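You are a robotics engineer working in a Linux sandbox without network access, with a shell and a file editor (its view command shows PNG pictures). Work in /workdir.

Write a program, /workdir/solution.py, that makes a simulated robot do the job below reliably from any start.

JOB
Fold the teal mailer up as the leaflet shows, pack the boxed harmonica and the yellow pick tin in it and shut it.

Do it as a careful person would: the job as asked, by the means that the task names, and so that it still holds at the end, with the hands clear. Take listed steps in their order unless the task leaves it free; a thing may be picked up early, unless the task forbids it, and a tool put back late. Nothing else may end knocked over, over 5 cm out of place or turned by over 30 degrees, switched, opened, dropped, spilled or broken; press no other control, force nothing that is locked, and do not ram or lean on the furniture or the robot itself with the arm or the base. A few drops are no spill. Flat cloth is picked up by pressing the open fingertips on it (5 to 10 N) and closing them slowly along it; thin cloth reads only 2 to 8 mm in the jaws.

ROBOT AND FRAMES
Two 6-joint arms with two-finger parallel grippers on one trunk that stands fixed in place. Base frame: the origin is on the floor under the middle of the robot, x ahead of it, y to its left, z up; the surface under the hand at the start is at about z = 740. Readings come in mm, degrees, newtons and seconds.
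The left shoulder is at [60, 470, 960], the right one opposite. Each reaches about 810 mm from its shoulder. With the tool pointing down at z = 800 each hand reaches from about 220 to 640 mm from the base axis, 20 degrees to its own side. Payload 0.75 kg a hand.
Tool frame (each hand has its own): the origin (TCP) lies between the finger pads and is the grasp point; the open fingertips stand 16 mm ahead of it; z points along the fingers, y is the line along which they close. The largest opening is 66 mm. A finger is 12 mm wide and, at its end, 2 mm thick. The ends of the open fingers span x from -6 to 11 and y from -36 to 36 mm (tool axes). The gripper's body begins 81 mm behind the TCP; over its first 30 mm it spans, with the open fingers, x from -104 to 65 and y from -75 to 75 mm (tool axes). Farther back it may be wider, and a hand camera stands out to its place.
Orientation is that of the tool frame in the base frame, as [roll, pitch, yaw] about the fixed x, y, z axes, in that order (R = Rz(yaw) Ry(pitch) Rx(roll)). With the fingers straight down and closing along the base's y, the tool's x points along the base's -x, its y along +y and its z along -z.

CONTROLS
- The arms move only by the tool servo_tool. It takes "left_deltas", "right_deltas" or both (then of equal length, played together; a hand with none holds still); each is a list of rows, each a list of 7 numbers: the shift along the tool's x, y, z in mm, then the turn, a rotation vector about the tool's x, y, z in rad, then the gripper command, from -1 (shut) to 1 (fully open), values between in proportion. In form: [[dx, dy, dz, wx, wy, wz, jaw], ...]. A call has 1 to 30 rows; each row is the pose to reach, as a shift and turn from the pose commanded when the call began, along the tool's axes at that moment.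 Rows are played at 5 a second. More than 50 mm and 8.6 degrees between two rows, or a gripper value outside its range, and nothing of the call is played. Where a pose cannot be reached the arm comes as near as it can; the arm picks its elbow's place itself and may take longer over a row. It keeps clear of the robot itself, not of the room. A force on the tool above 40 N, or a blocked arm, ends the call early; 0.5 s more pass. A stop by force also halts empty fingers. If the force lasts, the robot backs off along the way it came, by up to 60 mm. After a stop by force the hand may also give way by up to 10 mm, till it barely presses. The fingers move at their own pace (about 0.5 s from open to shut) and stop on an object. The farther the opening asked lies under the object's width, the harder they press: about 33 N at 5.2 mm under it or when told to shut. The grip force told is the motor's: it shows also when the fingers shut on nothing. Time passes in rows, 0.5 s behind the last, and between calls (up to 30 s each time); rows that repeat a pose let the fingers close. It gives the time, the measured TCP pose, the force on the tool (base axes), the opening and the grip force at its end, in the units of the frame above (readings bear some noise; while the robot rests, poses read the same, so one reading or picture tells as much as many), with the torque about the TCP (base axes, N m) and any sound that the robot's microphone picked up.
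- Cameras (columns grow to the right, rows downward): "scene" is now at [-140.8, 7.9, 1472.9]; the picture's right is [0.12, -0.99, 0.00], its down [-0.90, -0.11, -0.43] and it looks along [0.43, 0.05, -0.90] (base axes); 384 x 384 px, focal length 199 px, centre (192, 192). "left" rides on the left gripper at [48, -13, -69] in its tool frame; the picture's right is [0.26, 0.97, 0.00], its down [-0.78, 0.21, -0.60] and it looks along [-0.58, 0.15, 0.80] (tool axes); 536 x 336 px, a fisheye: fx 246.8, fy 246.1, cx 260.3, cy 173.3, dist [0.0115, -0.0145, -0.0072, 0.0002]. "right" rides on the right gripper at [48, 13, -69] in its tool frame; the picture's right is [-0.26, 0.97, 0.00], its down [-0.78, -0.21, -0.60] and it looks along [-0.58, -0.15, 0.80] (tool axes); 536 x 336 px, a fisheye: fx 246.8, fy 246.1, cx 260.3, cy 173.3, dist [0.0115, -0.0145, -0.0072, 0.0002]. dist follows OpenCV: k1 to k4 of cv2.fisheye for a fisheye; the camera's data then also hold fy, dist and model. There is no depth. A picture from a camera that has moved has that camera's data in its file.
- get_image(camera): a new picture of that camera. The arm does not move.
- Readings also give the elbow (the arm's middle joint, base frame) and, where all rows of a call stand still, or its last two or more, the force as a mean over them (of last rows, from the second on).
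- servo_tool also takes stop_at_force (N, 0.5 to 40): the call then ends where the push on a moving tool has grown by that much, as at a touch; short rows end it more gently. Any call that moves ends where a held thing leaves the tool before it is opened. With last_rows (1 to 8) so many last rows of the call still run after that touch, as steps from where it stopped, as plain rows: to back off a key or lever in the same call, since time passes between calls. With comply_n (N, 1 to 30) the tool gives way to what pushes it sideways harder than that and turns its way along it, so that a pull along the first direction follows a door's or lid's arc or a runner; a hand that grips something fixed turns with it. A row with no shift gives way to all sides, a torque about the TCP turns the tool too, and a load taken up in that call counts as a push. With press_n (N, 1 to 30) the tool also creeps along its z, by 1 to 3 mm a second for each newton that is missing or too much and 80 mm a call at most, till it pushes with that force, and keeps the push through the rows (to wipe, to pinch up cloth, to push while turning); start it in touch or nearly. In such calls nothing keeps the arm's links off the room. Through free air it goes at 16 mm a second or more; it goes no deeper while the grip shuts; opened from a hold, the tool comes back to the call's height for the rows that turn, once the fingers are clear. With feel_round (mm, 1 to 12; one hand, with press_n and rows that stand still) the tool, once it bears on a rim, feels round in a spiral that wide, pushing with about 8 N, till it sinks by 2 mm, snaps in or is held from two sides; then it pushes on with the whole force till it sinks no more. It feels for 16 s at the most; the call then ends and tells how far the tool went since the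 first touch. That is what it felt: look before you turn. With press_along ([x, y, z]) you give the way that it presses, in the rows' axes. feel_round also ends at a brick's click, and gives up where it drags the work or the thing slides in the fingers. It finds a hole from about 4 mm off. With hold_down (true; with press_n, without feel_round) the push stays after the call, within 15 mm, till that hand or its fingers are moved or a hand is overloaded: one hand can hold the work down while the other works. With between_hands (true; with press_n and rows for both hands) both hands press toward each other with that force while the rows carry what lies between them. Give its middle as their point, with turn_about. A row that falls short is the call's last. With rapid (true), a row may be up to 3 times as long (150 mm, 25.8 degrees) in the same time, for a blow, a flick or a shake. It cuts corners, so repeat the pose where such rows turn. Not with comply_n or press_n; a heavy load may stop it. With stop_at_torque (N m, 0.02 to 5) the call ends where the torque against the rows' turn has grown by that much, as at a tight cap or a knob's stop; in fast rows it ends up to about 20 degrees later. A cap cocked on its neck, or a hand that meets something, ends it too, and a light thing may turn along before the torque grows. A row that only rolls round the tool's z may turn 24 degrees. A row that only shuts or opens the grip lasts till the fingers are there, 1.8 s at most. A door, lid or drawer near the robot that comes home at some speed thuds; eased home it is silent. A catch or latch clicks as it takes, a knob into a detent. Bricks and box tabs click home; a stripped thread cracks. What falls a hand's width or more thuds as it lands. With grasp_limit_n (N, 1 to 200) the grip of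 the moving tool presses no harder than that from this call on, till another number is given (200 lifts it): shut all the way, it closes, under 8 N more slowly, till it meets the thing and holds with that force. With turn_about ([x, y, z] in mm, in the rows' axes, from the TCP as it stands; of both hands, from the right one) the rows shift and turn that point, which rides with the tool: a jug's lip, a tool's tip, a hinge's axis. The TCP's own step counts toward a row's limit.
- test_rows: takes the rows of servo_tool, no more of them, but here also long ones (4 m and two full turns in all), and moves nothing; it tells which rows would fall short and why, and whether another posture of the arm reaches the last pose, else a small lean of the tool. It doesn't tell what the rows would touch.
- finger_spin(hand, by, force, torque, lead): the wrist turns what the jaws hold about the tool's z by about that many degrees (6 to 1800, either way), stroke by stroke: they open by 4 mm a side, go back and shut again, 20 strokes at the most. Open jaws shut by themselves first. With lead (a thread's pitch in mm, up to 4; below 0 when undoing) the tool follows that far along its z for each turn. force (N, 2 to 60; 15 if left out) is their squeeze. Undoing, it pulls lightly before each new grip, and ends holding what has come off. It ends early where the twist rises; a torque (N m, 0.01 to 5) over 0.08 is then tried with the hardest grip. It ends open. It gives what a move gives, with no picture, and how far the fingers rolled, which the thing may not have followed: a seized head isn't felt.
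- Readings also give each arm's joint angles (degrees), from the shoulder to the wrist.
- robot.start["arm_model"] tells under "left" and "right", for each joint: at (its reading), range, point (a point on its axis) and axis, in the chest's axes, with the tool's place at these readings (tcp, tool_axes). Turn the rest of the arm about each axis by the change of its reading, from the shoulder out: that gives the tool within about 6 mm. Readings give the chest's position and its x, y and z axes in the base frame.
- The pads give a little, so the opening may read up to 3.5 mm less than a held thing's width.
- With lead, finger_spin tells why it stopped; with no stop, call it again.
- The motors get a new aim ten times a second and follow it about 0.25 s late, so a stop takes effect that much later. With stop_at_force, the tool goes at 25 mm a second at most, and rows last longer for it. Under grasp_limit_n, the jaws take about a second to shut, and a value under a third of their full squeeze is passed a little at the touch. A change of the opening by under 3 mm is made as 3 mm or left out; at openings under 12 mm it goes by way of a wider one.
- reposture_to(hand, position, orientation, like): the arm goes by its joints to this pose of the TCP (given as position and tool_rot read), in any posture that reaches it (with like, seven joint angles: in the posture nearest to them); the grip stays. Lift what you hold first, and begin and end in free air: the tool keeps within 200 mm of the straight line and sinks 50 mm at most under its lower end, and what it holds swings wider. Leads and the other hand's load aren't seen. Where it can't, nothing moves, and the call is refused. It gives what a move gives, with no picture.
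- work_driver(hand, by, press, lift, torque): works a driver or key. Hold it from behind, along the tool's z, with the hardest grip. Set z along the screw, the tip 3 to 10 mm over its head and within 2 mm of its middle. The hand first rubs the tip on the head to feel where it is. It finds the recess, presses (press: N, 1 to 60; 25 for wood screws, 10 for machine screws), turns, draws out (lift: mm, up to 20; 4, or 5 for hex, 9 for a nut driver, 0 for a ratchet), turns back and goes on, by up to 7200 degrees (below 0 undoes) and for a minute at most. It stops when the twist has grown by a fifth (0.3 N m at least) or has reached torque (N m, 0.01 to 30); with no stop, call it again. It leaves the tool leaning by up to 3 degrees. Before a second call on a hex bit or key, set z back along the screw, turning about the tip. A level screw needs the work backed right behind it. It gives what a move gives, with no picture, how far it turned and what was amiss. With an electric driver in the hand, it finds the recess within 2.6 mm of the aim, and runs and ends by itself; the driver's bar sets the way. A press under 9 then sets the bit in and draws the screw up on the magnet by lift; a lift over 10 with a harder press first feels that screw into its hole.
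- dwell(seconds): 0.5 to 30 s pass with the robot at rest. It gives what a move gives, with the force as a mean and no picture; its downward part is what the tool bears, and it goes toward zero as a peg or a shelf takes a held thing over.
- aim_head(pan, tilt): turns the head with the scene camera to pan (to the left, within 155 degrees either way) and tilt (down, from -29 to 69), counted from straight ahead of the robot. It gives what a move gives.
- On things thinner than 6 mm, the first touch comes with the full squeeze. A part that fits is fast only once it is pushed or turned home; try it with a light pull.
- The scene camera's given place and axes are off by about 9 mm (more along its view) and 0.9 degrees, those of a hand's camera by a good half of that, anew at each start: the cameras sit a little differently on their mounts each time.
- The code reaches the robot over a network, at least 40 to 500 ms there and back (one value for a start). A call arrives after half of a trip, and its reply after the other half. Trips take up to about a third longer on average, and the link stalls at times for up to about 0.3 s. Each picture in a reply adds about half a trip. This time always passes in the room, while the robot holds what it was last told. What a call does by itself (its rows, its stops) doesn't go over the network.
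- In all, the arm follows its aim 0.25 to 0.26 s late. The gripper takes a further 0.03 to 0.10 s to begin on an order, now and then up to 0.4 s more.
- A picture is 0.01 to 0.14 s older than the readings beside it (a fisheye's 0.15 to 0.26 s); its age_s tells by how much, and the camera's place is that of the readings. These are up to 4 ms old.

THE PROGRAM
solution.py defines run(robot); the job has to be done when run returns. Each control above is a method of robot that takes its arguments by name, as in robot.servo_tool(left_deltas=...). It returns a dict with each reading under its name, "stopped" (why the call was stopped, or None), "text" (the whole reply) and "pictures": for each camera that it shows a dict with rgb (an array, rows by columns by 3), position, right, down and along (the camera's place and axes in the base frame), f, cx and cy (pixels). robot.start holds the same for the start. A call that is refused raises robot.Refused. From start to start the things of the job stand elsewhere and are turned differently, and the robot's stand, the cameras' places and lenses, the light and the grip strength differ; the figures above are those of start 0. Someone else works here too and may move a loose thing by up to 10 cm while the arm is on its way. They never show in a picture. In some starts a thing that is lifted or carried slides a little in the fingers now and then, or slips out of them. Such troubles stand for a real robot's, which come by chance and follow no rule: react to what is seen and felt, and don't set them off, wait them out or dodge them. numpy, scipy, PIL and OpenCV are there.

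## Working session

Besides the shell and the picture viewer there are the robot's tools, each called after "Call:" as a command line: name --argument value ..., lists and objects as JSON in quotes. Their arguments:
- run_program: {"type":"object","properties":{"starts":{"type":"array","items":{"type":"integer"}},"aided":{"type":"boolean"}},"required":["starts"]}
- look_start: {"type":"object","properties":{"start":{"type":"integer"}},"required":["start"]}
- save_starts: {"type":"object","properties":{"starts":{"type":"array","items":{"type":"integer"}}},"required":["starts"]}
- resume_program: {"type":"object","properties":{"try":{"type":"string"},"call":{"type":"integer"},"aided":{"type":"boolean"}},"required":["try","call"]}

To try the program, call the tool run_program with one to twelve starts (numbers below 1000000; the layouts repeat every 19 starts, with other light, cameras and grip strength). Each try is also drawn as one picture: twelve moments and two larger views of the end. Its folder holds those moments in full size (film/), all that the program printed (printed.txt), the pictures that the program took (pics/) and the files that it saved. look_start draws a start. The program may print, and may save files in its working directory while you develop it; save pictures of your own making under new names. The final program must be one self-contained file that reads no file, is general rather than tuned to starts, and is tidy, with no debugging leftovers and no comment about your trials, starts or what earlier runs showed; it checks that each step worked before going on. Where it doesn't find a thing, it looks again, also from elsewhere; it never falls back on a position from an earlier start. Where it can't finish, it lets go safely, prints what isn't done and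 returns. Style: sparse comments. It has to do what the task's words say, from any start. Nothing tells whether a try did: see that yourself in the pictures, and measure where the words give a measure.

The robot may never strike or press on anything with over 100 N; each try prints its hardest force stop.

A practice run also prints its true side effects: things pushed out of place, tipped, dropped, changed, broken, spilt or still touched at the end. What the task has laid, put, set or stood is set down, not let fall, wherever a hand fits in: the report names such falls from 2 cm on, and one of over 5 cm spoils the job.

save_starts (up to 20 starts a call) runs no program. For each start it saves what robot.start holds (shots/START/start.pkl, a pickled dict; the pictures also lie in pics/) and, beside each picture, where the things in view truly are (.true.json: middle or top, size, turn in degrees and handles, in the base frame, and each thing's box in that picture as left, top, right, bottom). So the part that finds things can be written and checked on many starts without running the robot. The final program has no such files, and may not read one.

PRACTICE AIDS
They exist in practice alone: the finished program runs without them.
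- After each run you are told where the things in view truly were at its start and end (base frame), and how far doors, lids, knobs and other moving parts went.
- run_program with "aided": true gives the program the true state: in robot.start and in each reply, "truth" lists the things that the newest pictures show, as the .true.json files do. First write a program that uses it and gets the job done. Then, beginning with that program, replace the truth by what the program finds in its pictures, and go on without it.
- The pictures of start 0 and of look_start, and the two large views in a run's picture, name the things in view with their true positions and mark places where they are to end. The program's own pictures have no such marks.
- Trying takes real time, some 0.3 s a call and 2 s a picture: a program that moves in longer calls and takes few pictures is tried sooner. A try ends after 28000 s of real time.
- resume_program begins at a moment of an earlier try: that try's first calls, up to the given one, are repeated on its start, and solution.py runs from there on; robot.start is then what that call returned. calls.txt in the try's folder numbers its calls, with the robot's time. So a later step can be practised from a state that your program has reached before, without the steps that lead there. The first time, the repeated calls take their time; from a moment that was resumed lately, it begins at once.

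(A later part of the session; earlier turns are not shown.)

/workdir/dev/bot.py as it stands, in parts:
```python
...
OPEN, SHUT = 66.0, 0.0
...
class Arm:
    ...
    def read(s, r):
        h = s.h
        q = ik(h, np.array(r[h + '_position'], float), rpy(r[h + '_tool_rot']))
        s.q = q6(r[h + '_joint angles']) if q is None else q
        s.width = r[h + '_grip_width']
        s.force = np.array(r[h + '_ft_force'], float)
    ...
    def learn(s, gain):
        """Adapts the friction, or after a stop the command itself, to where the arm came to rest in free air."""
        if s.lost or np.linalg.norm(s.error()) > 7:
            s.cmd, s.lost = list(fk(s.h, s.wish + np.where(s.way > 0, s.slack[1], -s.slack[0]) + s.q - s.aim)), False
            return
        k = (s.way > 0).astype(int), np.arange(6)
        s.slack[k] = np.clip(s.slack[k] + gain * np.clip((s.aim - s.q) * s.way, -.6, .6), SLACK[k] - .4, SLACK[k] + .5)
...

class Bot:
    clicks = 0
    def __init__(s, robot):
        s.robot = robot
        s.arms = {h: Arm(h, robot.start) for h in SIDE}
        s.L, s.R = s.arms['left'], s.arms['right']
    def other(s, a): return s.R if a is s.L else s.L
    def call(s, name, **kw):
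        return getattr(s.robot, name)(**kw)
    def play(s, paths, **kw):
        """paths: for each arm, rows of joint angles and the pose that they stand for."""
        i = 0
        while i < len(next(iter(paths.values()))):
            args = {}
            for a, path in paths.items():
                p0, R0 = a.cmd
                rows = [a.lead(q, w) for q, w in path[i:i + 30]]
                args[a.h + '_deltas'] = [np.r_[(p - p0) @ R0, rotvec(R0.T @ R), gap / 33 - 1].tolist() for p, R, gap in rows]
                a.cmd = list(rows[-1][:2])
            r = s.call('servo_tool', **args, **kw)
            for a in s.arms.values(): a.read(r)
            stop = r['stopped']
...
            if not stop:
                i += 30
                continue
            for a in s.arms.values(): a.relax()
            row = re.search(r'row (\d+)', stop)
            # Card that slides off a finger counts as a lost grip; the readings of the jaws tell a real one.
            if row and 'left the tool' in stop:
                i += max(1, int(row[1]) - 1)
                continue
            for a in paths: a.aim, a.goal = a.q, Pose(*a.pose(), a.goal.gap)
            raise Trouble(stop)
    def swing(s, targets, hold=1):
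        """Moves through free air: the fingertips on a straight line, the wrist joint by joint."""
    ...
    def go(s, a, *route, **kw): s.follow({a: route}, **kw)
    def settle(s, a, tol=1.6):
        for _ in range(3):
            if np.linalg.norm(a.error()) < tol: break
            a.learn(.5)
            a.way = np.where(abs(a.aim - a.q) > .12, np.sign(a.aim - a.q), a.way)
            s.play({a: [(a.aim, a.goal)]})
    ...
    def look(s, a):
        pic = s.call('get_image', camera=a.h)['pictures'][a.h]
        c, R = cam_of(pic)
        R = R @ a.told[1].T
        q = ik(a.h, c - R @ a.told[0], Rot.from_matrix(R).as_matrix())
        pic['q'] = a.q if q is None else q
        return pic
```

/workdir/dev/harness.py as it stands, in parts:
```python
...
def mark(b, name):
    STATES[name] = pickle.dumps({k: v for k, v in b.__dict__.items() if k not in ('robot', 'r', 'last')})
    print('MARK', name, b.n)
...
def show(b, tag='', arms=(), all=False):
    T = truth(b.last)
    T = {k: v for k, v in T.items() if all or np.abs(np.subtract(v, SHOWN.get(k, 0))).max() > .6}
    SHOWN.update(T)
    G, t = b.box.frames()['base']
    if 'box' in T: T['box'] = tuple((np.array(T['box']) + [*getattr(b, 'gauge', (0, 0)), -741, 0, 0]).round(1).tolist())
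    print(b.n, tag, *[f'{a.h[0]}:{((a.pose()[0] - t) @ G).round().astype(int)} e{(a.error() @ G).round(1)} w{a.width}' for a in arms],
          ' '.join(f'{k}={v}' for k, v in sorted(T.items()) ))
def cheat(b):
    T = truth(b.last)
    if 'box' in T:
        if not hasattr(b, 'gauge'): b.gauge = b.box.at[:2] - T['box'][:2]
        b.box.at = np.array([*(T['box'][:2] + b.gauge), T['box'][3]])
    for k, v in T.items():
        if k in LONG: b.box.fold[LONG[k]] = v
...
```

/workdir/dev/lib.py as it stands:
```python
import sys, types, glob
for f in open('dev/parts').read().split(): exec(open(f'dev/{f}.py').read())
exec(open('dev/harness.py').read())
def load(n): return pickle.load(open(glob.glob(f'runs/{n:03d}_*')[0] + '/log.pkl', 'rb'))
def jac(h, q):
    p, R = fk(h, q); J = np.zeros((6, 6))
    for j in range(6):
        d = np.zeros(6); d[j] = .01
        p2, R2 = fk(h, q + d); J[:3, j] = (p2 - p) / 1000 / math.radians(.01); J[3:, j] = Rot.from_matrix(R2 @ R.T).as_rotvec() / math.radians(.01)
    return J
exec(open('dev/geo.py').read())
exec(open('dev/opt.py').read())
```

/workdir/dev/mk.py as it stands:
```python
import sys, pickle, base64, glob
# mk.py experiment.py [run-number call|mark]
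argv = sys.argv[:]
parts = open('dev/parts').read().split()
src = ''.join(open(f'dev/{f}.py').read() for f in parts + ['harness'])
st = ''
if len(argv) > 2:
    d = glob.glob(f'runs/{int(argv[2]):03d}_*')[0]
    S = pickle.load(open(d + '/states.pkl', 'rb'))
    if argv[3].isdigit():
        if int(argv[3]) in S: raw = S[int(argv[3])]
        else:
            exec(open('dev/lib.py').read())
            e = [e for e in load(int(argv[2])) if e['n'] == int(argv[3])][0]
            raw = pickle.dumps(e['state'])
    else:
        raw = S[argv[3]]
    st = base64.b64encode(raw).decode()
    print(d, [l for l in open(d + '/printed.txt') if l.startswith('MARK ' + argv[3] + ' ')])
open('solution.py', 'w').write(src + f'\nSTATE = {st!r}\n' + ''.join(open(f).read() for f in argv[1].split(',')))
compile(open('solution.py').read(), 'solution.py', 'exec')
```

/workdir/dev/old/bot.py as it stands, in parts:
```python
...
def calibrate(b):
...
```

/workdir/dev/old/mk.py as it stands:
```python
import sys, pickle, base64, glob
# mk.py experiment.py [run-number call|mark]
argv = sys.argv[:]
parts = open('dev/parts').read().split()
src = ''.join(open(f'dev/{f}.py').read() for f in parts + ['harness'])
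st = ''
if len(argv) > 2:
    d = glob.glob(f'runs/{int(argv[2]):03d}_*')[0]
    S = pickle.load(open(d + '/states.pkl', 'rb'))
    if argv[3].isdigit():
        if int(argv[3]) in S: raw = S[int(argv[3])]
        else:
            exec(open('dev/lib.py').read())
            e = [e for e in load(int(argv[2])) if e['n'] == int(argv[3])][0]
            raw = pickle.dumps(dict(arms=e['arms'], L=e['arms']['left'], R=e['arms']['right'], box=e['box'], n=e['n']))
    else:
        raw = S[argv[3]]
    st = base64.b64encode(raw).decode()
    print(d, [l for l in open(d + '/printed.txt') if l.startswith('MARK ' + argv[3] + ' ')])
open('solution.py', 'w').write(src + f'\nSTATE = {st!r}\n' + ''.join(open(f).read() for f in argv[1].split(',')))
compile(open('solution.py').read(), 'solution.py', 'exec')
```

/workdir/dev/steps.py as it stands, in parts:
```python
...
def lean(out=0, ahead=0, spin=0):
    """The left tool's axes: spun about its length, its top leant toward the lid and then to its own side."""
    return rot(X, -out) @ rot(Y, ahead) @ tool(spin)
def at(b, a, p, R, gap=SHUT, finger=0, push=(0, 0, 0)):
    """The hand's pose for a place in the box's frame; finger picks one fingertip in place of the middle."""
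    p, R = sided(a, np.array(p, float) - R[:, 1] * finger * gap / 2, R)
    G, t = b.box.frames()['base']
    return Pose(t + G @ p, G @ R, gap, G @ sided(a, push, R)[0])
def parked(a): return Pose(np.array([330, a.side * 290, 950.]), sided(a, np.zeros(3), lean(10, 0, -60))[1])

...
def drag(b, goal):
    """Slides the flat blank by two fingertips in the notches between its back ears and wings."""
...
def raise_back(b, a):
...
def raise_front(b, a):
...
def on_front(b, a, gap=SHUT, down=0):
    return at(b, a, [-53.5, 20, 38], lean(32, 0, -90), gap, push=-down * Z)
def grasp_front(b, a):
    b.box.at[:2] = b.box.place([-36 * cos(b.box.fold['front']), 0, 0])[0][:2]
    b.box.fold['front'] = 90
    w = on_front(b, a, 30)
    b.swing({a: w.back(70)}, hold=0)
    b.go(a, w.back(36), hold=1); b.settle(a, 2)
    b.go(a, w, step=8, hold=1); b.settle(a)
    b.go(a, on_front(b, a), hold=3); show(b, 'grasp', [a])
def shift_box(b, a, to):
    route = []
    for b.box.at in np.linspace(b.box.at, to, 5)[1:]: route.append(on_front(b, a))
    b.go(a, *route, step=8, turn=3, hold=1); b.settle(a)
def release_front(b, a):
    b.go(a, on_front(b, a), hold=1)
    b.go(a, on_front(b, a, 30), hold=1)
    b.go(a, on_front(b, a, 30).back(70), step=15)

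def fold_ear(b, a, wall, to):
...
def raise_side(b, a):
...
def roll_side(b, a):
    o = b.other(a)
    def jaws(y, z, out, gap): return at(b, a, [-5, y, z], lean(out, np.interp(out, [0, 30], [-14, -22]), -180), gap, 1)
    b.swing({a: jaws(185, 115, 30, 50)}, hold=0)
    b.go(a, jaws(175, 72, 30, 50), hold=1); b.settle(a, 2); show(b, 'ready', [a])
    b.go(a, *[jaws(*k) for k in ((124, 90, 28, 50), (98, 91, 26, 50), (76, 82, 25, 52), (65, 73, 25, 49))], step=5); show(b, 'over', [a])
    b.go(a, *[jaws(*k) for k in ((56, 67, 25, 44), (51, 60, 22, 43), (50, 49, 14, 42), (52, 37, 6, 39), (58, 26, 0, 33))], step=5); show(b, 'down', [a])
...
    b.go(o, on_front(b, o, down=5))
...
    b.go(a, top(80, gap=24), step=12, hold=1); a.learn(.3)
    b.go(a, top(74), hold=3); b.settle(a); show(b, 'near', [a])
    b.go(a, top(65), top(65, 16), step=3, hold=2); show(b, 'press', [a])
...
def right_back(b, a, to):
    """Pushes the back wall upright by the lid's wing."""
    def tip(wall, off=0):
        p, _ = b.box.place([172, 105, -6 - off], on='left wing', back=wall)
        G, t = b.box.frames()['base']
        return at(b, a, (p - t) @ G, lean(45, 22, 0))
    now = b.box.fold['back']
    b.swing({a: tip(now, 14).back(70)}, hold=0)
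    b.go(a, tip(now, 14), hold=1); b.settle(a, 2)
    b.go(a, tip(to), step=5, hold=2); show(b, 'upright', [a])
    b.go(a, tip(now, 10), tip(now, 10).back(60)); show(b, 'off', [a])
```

```bash
cd /workdir && python3 - <<'E'
s=open('dev/steps.py').read()
i=s.index("    pinch = lambda gap: at(b, a, [-5, 84.8, 20]"); j=s.index("def right_back")
s=s[:i]+'''    pinch = lambda gap, z, up=0: at(b, a, [-5, 84.8, z], lean(0, -14, -180), gap, push=up * Z)
    b.go(o, on_front(b, o, down=5))
    clicks = b.clicks
    for k in ((22, 29, 0), (14, 30, 2), (0, 31, 3), (0, 31, 3)):
        b.go(a, pinch(*k), hold=3); show(b, k, [a])
    b.go(a, pinch(0, 30, -18), hold=5, grasp_limit_n=14); show(b, ('seat', b.clicks - clicks), [a])
    b.go(a, pinch(0, 25), pinch(24, 25), hold=2, grasp_limit_n=200); show(b, 'open', [a])
    top = lambda z, force=0, gap=SHUT: at(b, a, [-5, 83.5, z], lean(12, -14, -180), gap, push=-force * Z)
    b.go(a, top(80, gap=24), step=12, hold=1); a.learn(.3)
    b.go(a, top(74), hold=3); b.settle(a); show(b, 'near', [a])
    b.go(a, top(65), top(65, 16), step=3, hold=2); show(b, 'press', [a])
    b.go(a, top(66), top(80), at(b, a, [-5, 115, 95], lean(12, -14, -180))); show(b, 'off', [a])
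'''+s[j:]
open('dev/steps.py','w').write(s)
s=open('dev/bot.py').read()
s=s.replace("""class Bot:
""","""class Bot:
    clicks = 0
""").replace("""            stop = r['stopped']
""","""            stop = r['stopped']
            s.clicks += r['text'].count('click')
""")
open('dev/bot.py','w').write(s)
E
cat > dev/e1.py <<'E'
def park(b): b.swing({a: parked(a) for a in b.arms.values()})
def view(b, a, p=(0, 115, 110), R=lean(30, 0, -90)):
    b.swing({a: at(b, a, p, R, OPEN)}, hold=2); b.look(a); cheat(b)
def main(b):
    calibrate(b); park(b); b.look(b.L); b.look(b.R); cheat(b); mark(b, 'cal')
    s = 1 if b.box.at[2] > 0 else -1
    drag(b, (330, -20 * s, 47 * s)); cheat(b)
    park(b); mark(b, 'dragged')
    raise_front(b, b.R if s > 0 else b.L); cheat(b); park(b); mark(b, 'front')
    raise_back(b, b.L if s > 0 else b.R); cheat(b); park(b); mark(b, 'back')
    for a in (b.L, b.R):
        o = b.other(a)
        grasp_front(b, o); shift_box(b, o, (390, 15 * a.side, -15 * a.side)); b.go(o, on_front(b, o, down=7), hold=1); show(b, 'held', [o])
        view(b, a)
        fold_ear(b, a, 'back', 152); fold_ear(b, a, 'front', 138)
        view(b, a); mark(b, 'ears' + a.h)
        if a is b.L: release_front(b, o); park(b); cheat(b)
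    for a in (b.R, b.L):
        o = b.other(a)
        b.swing({a: parked(a)})
        if a is b.L: grasp_front(b, o)
        shift_box(b, o, (392, -38 * a.side, 18 * a.side)); show(b, 'held', [o])
        if a is b.R: right_back(b, a, 92)
        raise_side(b, a); mark(b, 'raised' + a.h)
        roll_side(b, a); mark(b, 'rolled' + a.h)
        view(b, a); release_front(b, o); park(b); cheat(b); show(b, all=True)
    mark(b, 'walls')
E
python3 dev/mk.py dev/e1.py; python3 - <<'E'
import json,glob
for n in range(19):
    T=json.load(open(glob.glob(f'/workdir/shots/{n}/pics/*scene.true.json')[0]))
    T=T if isinstance(T,list) else T.get('things',T)
    m=[t for t in T if t['name']=='teal mailer'][0]
    print(n,m['centre'][:2],round(m['yaw']+90),end='; ')
E
```

```text
0 [289.0, 1.0] 17; 1 [297.0, -37.0] 8; 2 [242.0, -18.0] -3; 3 [369.0, 18.0] 34; 4 [334.0, 8.0] 9; 5 [349.0, -68.0] -34; 6 [282.0, 35.0] 31; 7 [336.0, -39.0] -31; 8 [265.0, -22.0] -25; 9 [288.0, 6.0] 20; 10 [326.0, 67.0] -28; 11 [294.0, 60.0] -27; 12 [342.0, -42.0] 33; 13 [266.0, -2.0] 28; 14 [242.0, -2.0] 0; 15 [339.0, -4.0] 32; 16 [321.0, 17.0] -34; 17 [295.0, 34.0] -34; 18 [321.0, 45.0] 32; 
```

Call:
run_program --starts '[2,3,10]' --aided true

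```text
start 2: the program ran to its end; ended at 609 s after 262 calls; force stops 0; side effects: none; picture: runs/048_start2/film.png
truly, at the start (base frame, mm): teal mailer middle [242.0, -18.0, 741.0], turned -93.0 degrees; boxed harmonica middle [350.0, 326.0, 750.0], turned 125.0 degrees; teal mailer inside top [246.0, -18.0, 743.0], turned -93.0 degrees; yellow pick tin middle [285.0, -280.0, 748.0], turned -90.0 degrees; teal mailer left back ear middle [330.0, 86.0, 741.0], turned to 0.0 degrees (shut 90.0, open 0.0); teal mailer left lid wing middle [413.0, 72.0, 741.0], turned to 0.0 degrees (shut 90.0, open 0.0); teal mailer left outer wall middle [248.0, 101.0, 741.0], turned to -0.0 degrees (shut 90.0, open 0.0); teal mailer left wall top middle [250.0, 134.0, 741.0], turned to 0.0 degrees (shut 90.0, open 0.0); teal mailer left inner wall middle [251.0, 168.0, 741.0], turned to 0.0 degrees (shut 90.0, open 0.0); teal mailer back wall middle [326.0, -23.0, 741.0], turned to -0.0 degrees (shut 90.0, open 0.0); teal mailer lid middle [408.0, -27.0, 741.0], turned to -0.0 degrees (shut 90.0, open 0.0); teal mailer right outer wall middle [236.0, -137.0, 741.0], turned to -0.0 degrees (shut 90.0, open 0.0); teal mailer right back ear middle [319.0, -131.0, 741.0], turned to 0.0 degrees (shut 90.0, open 0.0); teal mailer right wall top middle [234.0, -171.0, 741.0], turned to 0.0 degrees (shut 90.0, open 0.0); teal mailer left front ear middle [165.0, 94.0, 741.0], turned to -0.0 degrees (shut 90.0, open 0.0); teal mailer right inner wall middle [232.0, -204.0, 741.0], turned to 0.0 degrees (shut 90.0, open 0.0)
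truly, at the end (base frame, mm): teal mailer middle [359.0, 96.0, 750.0], turned -101.0 degrees; boxed harmonica middle [349.0, 333.0, 750.0], turned 126.0 degrees; teal mailer inside top [363.0, 95.0, 751.0], turned -101.0 degrees; yellow pick tin middle [285.0, -280.0, 748.0], turned -90.0 degrees; teal mailer left front ear middle [301.0, 217.0, 768.0], turned to -0.0 degrees (shut 90.0, open 0.0); teal mailer left inner wall middle [395.0, 278.0, 759.0], turned to 1.4 degrees (shut 90.0, open 0.0); teal mailer left wall top middle [388.0, 246.0, 755.0], turned to 1.6 degrees (shut 90.0, open 0.0); teal mailer left lid wing middle [483.0, 172.0, 843.0], turned to -0.0 degrees (shut 90.0, open 0.0); teal mailer left outer wall middle [382.0, 213.0, 753.0], turned to 3.3 degrees (shut 90.0, open 0.0); teal mailer left back ear middle [448.0, 189.0, 768.0], turned to -7.4 degrees (shut 90.0, open 0.0); teal mailer front wall middle [279.0, 111.0, 767.0], turned to 12.1 degrees (shut 90.0, open 0.0); teal mailer lid middle [464.0, 75.0, 842.0], turned to -0.4 degrees (shut 90.0, open 0.0); teal mailer tuck flap middle [501.0, 67.0, 911.0], turned to 0.0 degrees (shut 90.0, open 0.0); teal mailer right inner wall middle [327.0, -85.0, 762.0], turned to -1.5 degrees (shut 90.0, open 0.0); teal mailer back wall middle [426.0, 83.0, 770.0], turned to 69.2 degrees (shut 90.0, open 0.0); teal mailer right wall top middle [331.0, -54.0, 750.0], turned to 22.2 degrees (shut 90.0, open 0.0)
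truly, parts that move: teal mailer left back ear turns from 90 (shut) to 0 (open) degrees: 0 at the start, -22.2 to 0.1 on the way, -7.4 at the end; teal mailer left lid wing turns from 90 (shut) to 0 (open) degrees: 0 at the start, 0 to 0.2 on the way, -0 at the end; teal mailer left outer wall turns from 90 (shut) to 0 (open) degrees: -0 at the start, -0 to 7.7 on the way, 3.3 at the end; teal mailer left wall top turns from 90 (shut) to 0 (open) degrees: 0 at the start, -0.1 to 1.6 on the way, 1.6 at the end; teal mailer left inner wall turns from 90 (shut) to 0 (open) degrees: 0 at the start, -0.1 to 1.5 on the way, 1.4 at the end; teal mailer back wall turns from 90 (shut) to 0 (open) degrees: -0 at the start, -0 to 145.9 on the way, 69.2 at the end; teal mailer lid turns from 90 (shut) to 0 (open) degrees: -0 at the start, -0.4 to 0.1 on the way, -0.4 at the end; teal mailer right outer wall turns from 90 (shut) to 0 (open) degrees: -0 at the start, -0.8 to 2.6 on the way, 1.1 at the end
:[ -2 -82  34] e[3.4 2.4 3.5] w13.8 
198 (0, 31, 3) r:[ -1 -83  37] e[4.4 1.4 5.8] w0.0 
199 (0, 31, 3) r:[  0 -83  37] e[4.5 1.7 6.3] w0.0 
200 ('seat', 0) r:[ -7 -97   7] e[ -1.8 -12.2 -23.2] w0.0 Ri=-2.0 Ro=-0.8 Rt=11.7 box=(361.9, 115.3, 10.0, -10.0, 3.0)
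201 open r:[ -2 -83  26] e[3.3 1.6 0.8] w24.0 Lbe=-7.4 Lo=1.4 Ro=0.0 Rt=21.9 box=(363.9, 111.3, 18.0, -10.0, 18.0)
206 near r:[ -6 -84  73] e[-0.8 -0.2 -1.1] w0.0 
207 press r:[-11 -98  39] e[ -6.3 -14.1 -26.3] w0.0 
208 off r:[  -5 -114   94] e[ 0.4  0.7 -1.4] w0.0 
MARK rolledright 208
214  B=68.9 F=12.7 Lbe=-7.4 Lfe=-0.0 Li=1.5 Lo=2.3 Lt=1.5 Lw=-0.0 Ri=-1.6 Rt=22.0 box=(359.9, 112.3, 14.0, -11.0, 13.0) boxed =(349.0, 333.0, 750.0, 126.0) lid=-0.4 tuck=0.0 yellow=(285.0, -280.0, 748.0, -90.0)
222 grasp r:[-54 -21  36] e[-0.8 -0.7 -1.8] w0.0 Ro=1.3 box=(359.9, 112.3, 10.0, -11.0, 7.0)
224 held r:[-55 -20  38] e[-1.3  0.4 -0.2] w0.0 box=(359.9, 112.3, 11.0, -11.0, 9.0)
226 tipped r:[-54 -26  49] e[-0.6  0.1 -0.6] w0.0 
231 under l:[-11 173  39] e[ 3.5 -0.5  0.7] w66.0 Lo=4.5 Ro=2.2 box=(363.9, 94.3, 5.0, -11.0, 3.0)
232 down l:[-12 167  63] e[ 3.1 -0.6  2.2] w66.0 r:[-60 -23  25] e[ -6.7  -3.1 -12.5] w0.0 Lo=3.3 Ro=1.2 box=(363.9, 93.3, 9.0, -11.0, 8.0)
233 up l:[-12  47 111] e[2.9 0.2 2.1] w46.0 box=(363.9, 93.3, 9.0, -11.0, 7.0)
234 rest l:[-16 170  93] e[-0.8  0.2  0.4] w46.0 box=(363.9, 93.3, 8.0, -11.0, 6.0)
MARK raisedleft 235
240 ready l:[ -5 194  62] e[ 0.3 -3.   2.6] w49.9 box=(363.9, 93.3, 8.0, -11.0, 5.0)
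241 over l:[-5 87 65] e[ 0.1 -0.5  2.1] w49.0 
242 down l:[-5 73 30] e[ 0.1 -1.3  4.2] w33.0 box=(363.9, 93.3, 8.0, -11.0, 4.0)
244 (22, 29, 0) l:[-5 84 29] e[-0.2 -1.   0.2] w22.1 Lo=2.2 box=(364.9, 93.3, 13.0, -11.0, 14.0)
245 (14, 30, 2) l:[-4 84 34] e[ 1.  -1.   4.2] w13.9 
246 (0, 31, 3) l:[-2 83 37] e[ 2.6 -2.   5.7] w0.0 
247 (0, 31, 3) l:[-2 83 37] e[ 2.7 -2.1  6.1] w0.0 
248 ('seat', 0) l:[-10  98   5] e[ -5.2  13.1 -24.9] w0.0 Lo=6.8 Ro=1.8 box=(362.9, 95.3, 3.0, -11.0, 2.0)
249 open l:[-2 83 27] e[ 3.2 -1.7  1.8] w24.0 Lo=3.3 Ro=1.1 box=(363.9, 94.3, 9.0, -11.0, 7.0)
254 near l:[-3 84 74] e[1.5 0.9 0.3] w0.0 box=(363.9, 94.3, 9.0, -11.0, 8.0)
255 press l:[-8 98 37] e[ -3.3  14.8 -28.1] w0.0 
256 off l:[ -5 114  96] e[-0.4 -0.9  0.6] w0.0 
MARK rolledleft 256
262  B=69.2 F=12.1 Lbe=-7.4 Lfe=-0.0 Li=1.4 Lo=3.3 Lw=-0.0 Ri=-1.5 Rt=22.2 Rw=-1.0 box=(363.9, 94.3, 9.0, -11.0, 8.0) boxed =(349.0, 333.0, 750.0, 126.0) lid=-0.4 tuck=0.0 yellow=(285.0, -280.0, 748.0, -90.0)
MARK walls 262

start 3: the program ran to its end; ended at 168 s after 68 calls; force stops 0; side effects: none; picture: runs/048_start3/film.png
truly, at the start (base frame, mm): teal mailer middle [369.0, 18.0, 741.0], turned -56.0 degrees; boxed harmonica middle [437.0, 308.0, 750.0], turned -117.0 degrees; teal mailer inside top [372.0, 20.0, 743.0], turned -56.0 degrees; yellow pick tin middle [335.0, -280.0, 748.0], turned -90.0 degrees; teal mailer right front ear middle [361.0, -118.0, 741.0], turned to -0.0 degrees (shut 90.0, open 0.0); teal mailer front wall middle [299.0, -29.0, 741.0], turned to 0.0 degrees (shut 90.0, open 0.0); teal mailer right outer wall middle [435.0, -81.0, 741.0], turned to -0.0 degrees (shut 90.0, open 0.0); teal mailer left back ear middle [376.0, 154.0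, 741.0], turned to 0.0 degrees (shut 90.0, open 0.0); teal mailer right wall top middle [454.0, -109.0, 741.0], turned to 0.0 degrees (shut 90.0, open 0.0); teal mailer left lid wing middle [451.0, 193.0, 741.0], turned to 0.0 degrees (shut 90.0, open 0.0); teal mailer left wall top middle [283.0, 144.0, 741.0], turned to 0.0 degrees (shut 90.0, open 0.0); teal mailer right inner wall middle [473.0, -137.0, 741.0], turned to 0.0 degrees (shut 90.0, open 0.0); teal mailer left outer wall middle [302.0, 116.0, 741.0], turned to -0.0 degrees (shut 90.0, open 0.0); teal mailer left inner wall middle [264.0, 172.0, 741.0], turned to 0.0 degrees (shut 90.0, open 0.0); teal mailer back wall middle [438.0, 65.0, 741.0], turned to -0.0 degrees (shut 90.0, open 0.0); teal mailer right back ear middle [498.0, -26.0, 741.0], turned to 0.0 degrees (shut 90.0, open 0.0)
truly, at the end (base frame, mm): teal mailer middle [339.0, -14.0, 742.0], turned -42.0 degrees; boxed harmonica middle [437.0, 308.0, 750.0], turned -117.0 degrees; teal mailer inside top [342.0, -11.0, 743.0], turned -42.0 degrees; yellow pick tin middle [335.0, -280.0, 748.0], turned -90.0 degrees; teal mailer right front ear middle [379.0, -131.0, 770.0], turned to -10.6 degrees (shut 90.0, open 0.0); teal mailer left lid wing middle [377.0, 177.0, 742.0], turned to 0.0 degrees (shut 90.0, open 0.0); teal mailer left back ear middle [314.0, 120.0, 742.0], turned to 0.1 degrees (shut 90.0, open 0.0); teal mailer front wall middle [302.0, -55.0, 772.0], turned to 85.4 degrees (shut 90.0, open 0.0); teal mailer right inner wall middle [477.0, -138.0, 742.0], turned to -0.0 degrees (shut 90.0, open 0.0); teal mailer right wall top middle [453.0, -116.0, 742.0], turned to 0.0 degrees (shut 90.0, open 0.0); teal mailer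 tuck flap middle [503.0, 168.0, 742.0], turned to 0.0 degrees (shut 90.0, open 0.0); teal mailer left inner wall middle [201.0, 111.0, 742.0], turned to -0.0 degrees (shut 90.0, open 0.0); teal mailer right outer wall middle [427.0, -93.0, 742.0], turned to 0.0 degrees (shut 90.0, open 0.0); teal mailer lid middle [451.0, 110.0, 742.0], turned to -0.0 degrees (shut 90.0, open 0.0); teal mailer left wall top middle [226.0, 89.0, 742.0], turned to 0.0 degrees (shut 90.0, open 0.0); teal mailer left outer wall middle [251.0, 66.0, 742.0], turned to 0.0 degrees (shut 90.0, open 0.0)
truly, parts that move: teal mailer right front ear turns from 90 (shut) to 0 (open) degrees: -0 at the start, -24.8 to -0 on the way, -10.6 at the end; teal mailer front wall turns from 90 (shut) to 0 (open) degrees: 0 at the start, 0 to 145.3 on the way, 85.4 at the end; teal mailer right outer wall turns from 90 (shut) to 0 (open) degrees: -0 at the start, -0 to 0.1 on the way, 0 at the end; teal mailer left back ear turns from 90 (shut) to 0 (open) degrees: 0 at the start, 0 to 0.1 on the way, 0.1 at the end; teal mailer right wall top turns from 90 (shut) to 0 (open) degrees: 0 at the start, 0 to 0 on the way, 0 at the end; teal mailer left lid wing turns from 90 (shut) to 0 (open) degrees: 0 at the start, 0 to 0 on the way, 0 at the end; teal mailer left wall top turns from 90 (shut) to 0 (open) degrees: 0 at the start, 0 to 0 on the way, 0 at the end; teal mailer right inner wall turns from 90 (shut) to 0 (open) degrees: 0 at the start, 0 to 0 on the way, -0 at the end
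186 0.25
left 109 0.22
left 173 0.25
left 198 0.26
left 224 0.25
left 134 0.24
right 244 0.25
right 248 0.26
right 170 0.26
right 189 0.25
right 196 0.25
right 205 0.25
right 182 0.25
cal 0.3444396399472399 [376.09  14.96  33.82   0.11   0.07   0.18   0.49  -3.24   3.29  -0.04   0.2    1.2   -0.59  -0.29   0.62   0.87  -2.08  -0.57   0.04  -0.2    2.26]
MARK cal 35
41 notch l:[120  89   3] e[ 1.6  1.4 -0.5] w0.0 r:[ 122 -104    4] e[  4.2 -15.9   1.3] w0.0 box=(376.1, 13.0, 1.0, 34.0, 0.0) boxed =(437.0, 308.0, 750.0, -117.0) yellow=(335.0, -280.0, 748.0, -90.0)
42 moved l:[119  88   2] e[ 1.4 -1.6 -0.7] w0.0 r:[120 -94   4] e[ 1.7 -4.3  1.5] w0.0 box=(340.1, -22.0, 1.0, 47.0, 0.0)
MARK dragged 44
49 hold l:[25 -4  6] e[ 0.5 -1.4  2.2] w65.9 box=(340.1, -22.0, 0.0, 47.0, 0.0)
54 up r:[-68 -33  41] e[ 4.  -2.7  1.9] w65.9 F=29.0 box=(344.1, -18.0, 0.0, 47.0, 0.0)
58 scoop r:[-60 -30  40] e[-12.9   0.3  -6.4] w65.9 F=43.8 box=(346.1, -16.0, 0.0, 48.0, 0.0)
59 90 r:[-48 -62  52] e[-4.7  8.  -3.7] w24.2 l:[28 -5  6] e[ 9.3 -2.6  2. ] w65.9 F=78.7
60 110 r:[-33 -62  53] e[-3.7  7.6 -1.1] w24.2 l:[28 -5  6] e[ 9.3 -2.6  2. ] w65.9 F=98.2
61 130 r:[-15 -63  47] e[-2.1  7.4  0.5] w24.2 l:[28 -5  6] e[ 9.4 -2.7  2. ] w65.9 F=121.4
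62 145 r:[ -6 -63  40] e[-2.3  6.8  2.1] w24.2 l:[28 -5  6] e[ 9.4 -2.7  1.9] w65.9 F=136.5 Lfe=-3.4 Rfe=-3.4
63 155 r:[ -1 -63  36] e[-3.   6.8  5. ] w25.0 l:[28 -6  6] e[ 9.4 -2.7  1.9] w65.9 F=143.9 Lfe=-19.3 Rfe=-19.3
65 back r:[-58 -70  53] e[ 1.3 -0.   0. ] w23.8 l:[28 -6  6] e[ 9.3 -2.7  2. ] w65.9 F=85.4 Lfe=-10.6 Rfe=-10.6
67 done r:[ -74 -121  125] e[ 0.5  0.6 -0.2] w23.8 l:[39 -2 57] e[ 0.5  1.  -3.5] w65.9 box=(346.1, -17.0, 1.0, 48.0, 0.0)
MARK front 68
Traceback (most recent call last):
  File "solution.py", line 687, in run
    try: main(b)
         ~~~~^^^
  File "solution.py", line 703, in main
    raise_back(b, b.L if s > 0 else b.R); cheat(b); park(b); mark(b, 'back')
    ~~~~~~~~~~^^^^^^^^^^^^^^^^^^^^^^^^^^
  File "solution.py", line 498, in raise_back
    hold(b, o, (70, 50), lean(20, 0, -90), force=16)
    ~~~~^^^^^^^^^^^^^^^^^^^^^^^^^^^^^^^^^^^^^^^^^^^^
  File "solution.py", line 444, in hold
    b.swing({a: w.back(high)}, hold=0)
    ~~~~~~~^^^^^^^^^^^^^^^^^^^^^^^^^^^
  File "solution.py", line 280, in swing
    if any(q is None for q in T.values()): raise Trouble('a pose is out of reach')
                                           ^^^^^^^^^^^^^^^^^^^^^^^^^^^^^^^^^^^^^^^
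<run_path>.Trouble: a pose is out of reach

start 10: the program ran to its end; ended at 643 s after 256 calls; force stops 0; side effects: none; picture: runs/048_start10/film.png
truly, at the start (base frame, mm): teal mailer middle [326.0, 67.0, 741.0], turned -118.0 degrees; boxed harmonica middle [436.0, 355.0, 750.0], turned -21.0 degrees; teal mailer inside top [330.0, 66.0, 743.0], turned -118.0 degrees; yellow pick tin middle [335.0, -280.0, 748.0], turned -90.0 degrees; teal mailer right back ear middle [347.0, -67.0, 741.0], turned to 0.0 degrees (shut 90.0, open 0.0); teal mailer right outer wall middle [270.0, -37.0, 741.0], turned to -0.0 degrees (shut 90.0, open 0.0); teal mailer right lid wing middle [426.0, -99.0, 741.0], turned to 0.0 degrees (shut 90.0, open 0.0); teal mailer right wall top middle [254.0, -67.0, 741.0], turned to 0.0 degrees (shut 90.0, open 0.0); teal mailer right inner wall middle [238.0, -96.0, 741.0], turned to 0.0 degrees (shut 90.0, open 0.0); teal mailer back wall middle [400.0, 28.0, 741.0], turned to -0.0 degrees (shut 90.0, open 0.0); teal mailer lid middle [473.0, -11.0, 741.0], turned to -0.0 degrees (shut 90.0, open 0.0); teal mailer right front ear middle [202.0, 11.0, 741.0], turned to -0.0 degrees (shut 90.0, open 0.0); teal mailer tuck flap middle [542.0, -49.0, 741.0], turned to -0.0 degrees (shut 90.0, open 0.0); teal mailer front wall middle [252.0, 107.0, 741.0], turned to 0.0 degrees (shut 90.0, open 0.0); teal mailer left front ear middle [305.0, 202.0, 741.0], turned to -0.0 degrees (shut 90.0, open 0.0); teal mailer left outer wall middle [382.0, 172.0, 741.0], turned to -0.0 degrees (shut 90.0, open 0.0)
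truly, at the end (base frame, mm): teal mailer middle [385.0, -32.0, 741.0], turned -72.0 degrees; boxed harmonica middle [436.0, 355.0, 750.0], turned -21.0 degrees; teal mailer inside top [389.0, -31.0, 743.0], turned -72.0 degrees; yellow pick tin middle [335.0, -280.0, 748.0], turned -90.0 degrees; teal mailer right wall top middle [424.0, -155.0, 790.0], turned to 50.8 degrees (shut 90.0, open 0.0); teal mailer right inner wall middle [415.0, -127.0, 802.0], turned to 64.1 degrees (shut 90.0, open 0.0); teal mailer left lid wing middle [424.0, 84.0, 853.0], turned to 0.1 degrees (shut 90.0, open 0.0); teal mailer right front ear middle [380.0, -123.0, 772.0], turned to 89.3 degrees (shut 90.0, open 0.0); teal mailer right lid wing middle [484.0, -105.0, 853.0], turned to 0.1 degrees (shut 90.0, open 0.0); teal mailer left wall top middle [347.0, 90.0, 792.0], turned to 40.3 degrees (shut 90.0, open 0.0); teal mailer right outer wall middle [418.0, -136.0, 764.0], turned to 48.0 degrees (shut 90.0, open 0.0); teal mailer left inner wall middle [355.0, 64.0, 808.0], turned to 64.7 degrees (shut 90.0, open 0.0); teal mailer right back ear middle [444.0, -104.0, 774.0], turned to 86.8 degrees (shut 90.0, open 0.0); teal mailer left outer wall middle [352.0, 71.0, 765.0], turned to 49.8 degrees (shut 90.0, open 0.0); teal mailer left back ear middle [392.0, 61.0, 774.0], turned to 86.1 degrees (shut 90.0, open 0.0); teal mailer front wall middle [332.0, -49.0, 772.0], turned to 86.1 degrees (shut 90.0, open 0.0)
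truly, parts that move: teal mailer right back ear turns from 90 (shut) to 0 (open) degrees: 0 at the start, -30.9 to 150.5 on the way, 86.8 at the end; teal mailer right outer wall turns from 90 (shut) to 0 (open) degrees: -0 at the start, -0 to 90.5 on the way, 48 at the end; teal mailer right lid wing turns from 90 (shut) to 0 (open) degrees: 0 at the start, 0 to 0.2 on the way, 0.1 at the end; teal mailer right wall top turns from 90 (shut) to 0 (open) degrees: 0 at the start, 0 to 91.8 on the way, 50.8 at the end; teal mailer right inner wall turns from 90 (shut) to 0 (open) degrees: 0 at the start, 0 to 111.8 on the way, 64.1 at the end; teal mailer back wall turns from 90 (shut) to 0 (open) degrees: -0 at the start, -0 to 145.1 on the way, 81.1 at the end; teal mailer lid turns from 90 (shut) to 0 (open) degrees: -0 at the start, -0.2 to 0.1 on the way, -0.2 at the end; teal mailer right front ear turns from 90 (shut) to 0 (open) degrees: -0 at the start, -26 to 157.4 on the way, 89.3 at the end
 -17.0, 0.0) boxed =(436.0, 355.0, 750.0, -21.0) tuck=0.0 yellow=(335.0, -280.0, 748.0, -90.0)
220 grasp r:[-54 -21  36] e[-0.4 -1.1 -2. ] w1.9 B=82.3 F=89.0 Ro=48.5 Rt=50.2 box=(387.8, 36.5, 0.0, -17.0, 0.0)
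222 held r:[-53 -19  39] e[0.7 1.  0.7] w1.9 B=81.2 box=(389.8, -34.5, 2.0, 18.0, 1.0)
224 tipped r:[-52 -25  49] e[ 1.6  0.5 -0.2] w1.9 F=88.1 box=(391.8, -36.5, 14.0, 18.0, 8.0)
226 under l:[-15 174  38] e[-0.3 -0.1  0. ] w65.9 box=(390.8, -37.5, 14.0, 18.0, 8.0)
227 down l:[-15 169  57] e[ 0.2  1.4 -3.1] w65.9 r:[-55 -21  36] e[-1.1 -1.3 -1.8] w1.9 B=80.6 F=90.8 Li=6.3 Lo=13.0 Lt=7.1 box=(388.8, -38.5, 1.0, 18.0, 0.0)
228 up l:[-14  50 108] e[ 1.3  3.  -0.8] w46.2 Lbe=90.4 Lfe=90.1 Li=11.7 Lo=90.5 Lt=35.5 box=(388.8, -38.5, 0.0, 18.0, 0.0)
229 rest l:[-16 168  92] e[-0.7 -2.2 -0.4] w45.9 Lbe=86.1 Lfe=86.7 Li=1.4 Lo=46.2 Lt=15.3 box=(388.8, -38.5, 1.0, 18.0, 0.0)
MARK raisedleft 230
235 ready l:[ -5 195  61] e[ 0.4 -2.1  1.7] w50.0 
236 over l:[-4 90 64] e[1.3 2.3 1. ] w49.1 Lbe=90.5 Lfe=90.2 Li=10.2 Lo=90.5 Lt=62.4 box=(388.8, -38.5, 0.0, 18.0, 0.0)
TEXT 237 ['stopped in row 11 (left hand): the held thing left the tool; the commanded pose is now the measured one']
238 down l:[-2 74 31] e[ 2.9 -0.1  4.8] w32.1 B=81.8 Li=77.0 Lt=70.2 box=(389.8, -38.5, 0.0, 18.0, 0.0)
240 (22, 29, 0) l:[-3 85 27] e[ 2.2 -0.1 -1.7] w21.9 F=90.0 Lbe=89.2 Lfe=89.4 Li=92.0 Lo=88.7 box=(386.8, -35.5, 1.0, 18.0, 0.0)
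241 (14, 30, 2) l:[-1 87 28] e[ 3.7  2.  -1.9] w14.3 Li=100.5 Lo=89.4 Lt=71.9 box=(388.8, -35.5, 1.0, 18.0, 0.0)
242 (0, 31, 3) l:[ 0 88 29] e[ 4.7  2.9 -2.2] w8.4 Li=111.4 Lt=68.6 box=(389.8, -36.5, 2.0, 18.0, 0.0)
243 (0, 31, 3) l:[ 0 88 29] e[ 4.8  3.  -1.7] w8.4 box=(389.8, -36.5, 2.0, 18.0, 1.0)
244 ('seat', 0) l:[-1 88 27] e[ 3.9  3.4 -2.9] w8.4 Li=110.7 Lo=90.2 Lt=69.3 box=(388.8, -36.5, 1.0, 18.0, 0.0)
245 open l:[ 0 85 28] e[4.7 0.1 2.7] w24.6 Li=100.0 Lo=88.9 Lt=63.6 box=(389.8, -36.5, 1.0, 18.0, 0.0)
248 near l:[-5 85 73] e[-0.3  1.2 -0.7] w0.0 B=80.6 Lbe=86.1 Lfe=86.1 Li=71.7 Lo=49.4 Lt=42.8 box=(388.8, -35.5, 2.0, 18.0, 1.0)
249 press l:[-5 82 68] e[ 0.2 -1.8  2.6] w0.0 Lbe=91.4 Li=75.2 Lo=51.7 box=(388.8, -35.5, 1.0, 18.0, 0.0)
250 off l:[ -4 115  95] e[ 0.6  0.3 -0.1] w0.0 Lbe=86.1 Li=64.7 Lo=49.8 Lt=40.3
MARK rolledleft 250
256  F=86.1 Lbe=86.1 Li=64.7 Lo=49.8 Lt=40.3 Lw=0.1 Rbe=86.8 Rfe=89.3 Ri=64.1 Ro=48.0 Rt=50.8 Rw=0.1 box=(387.8, -33.5, 0.0, 18.0, 0.0) boxed =(436.0, 355.0, 750.0, -21.0) yellow=(335.0, -280.0, 748.0, -90.0)
MARK walls 256
```

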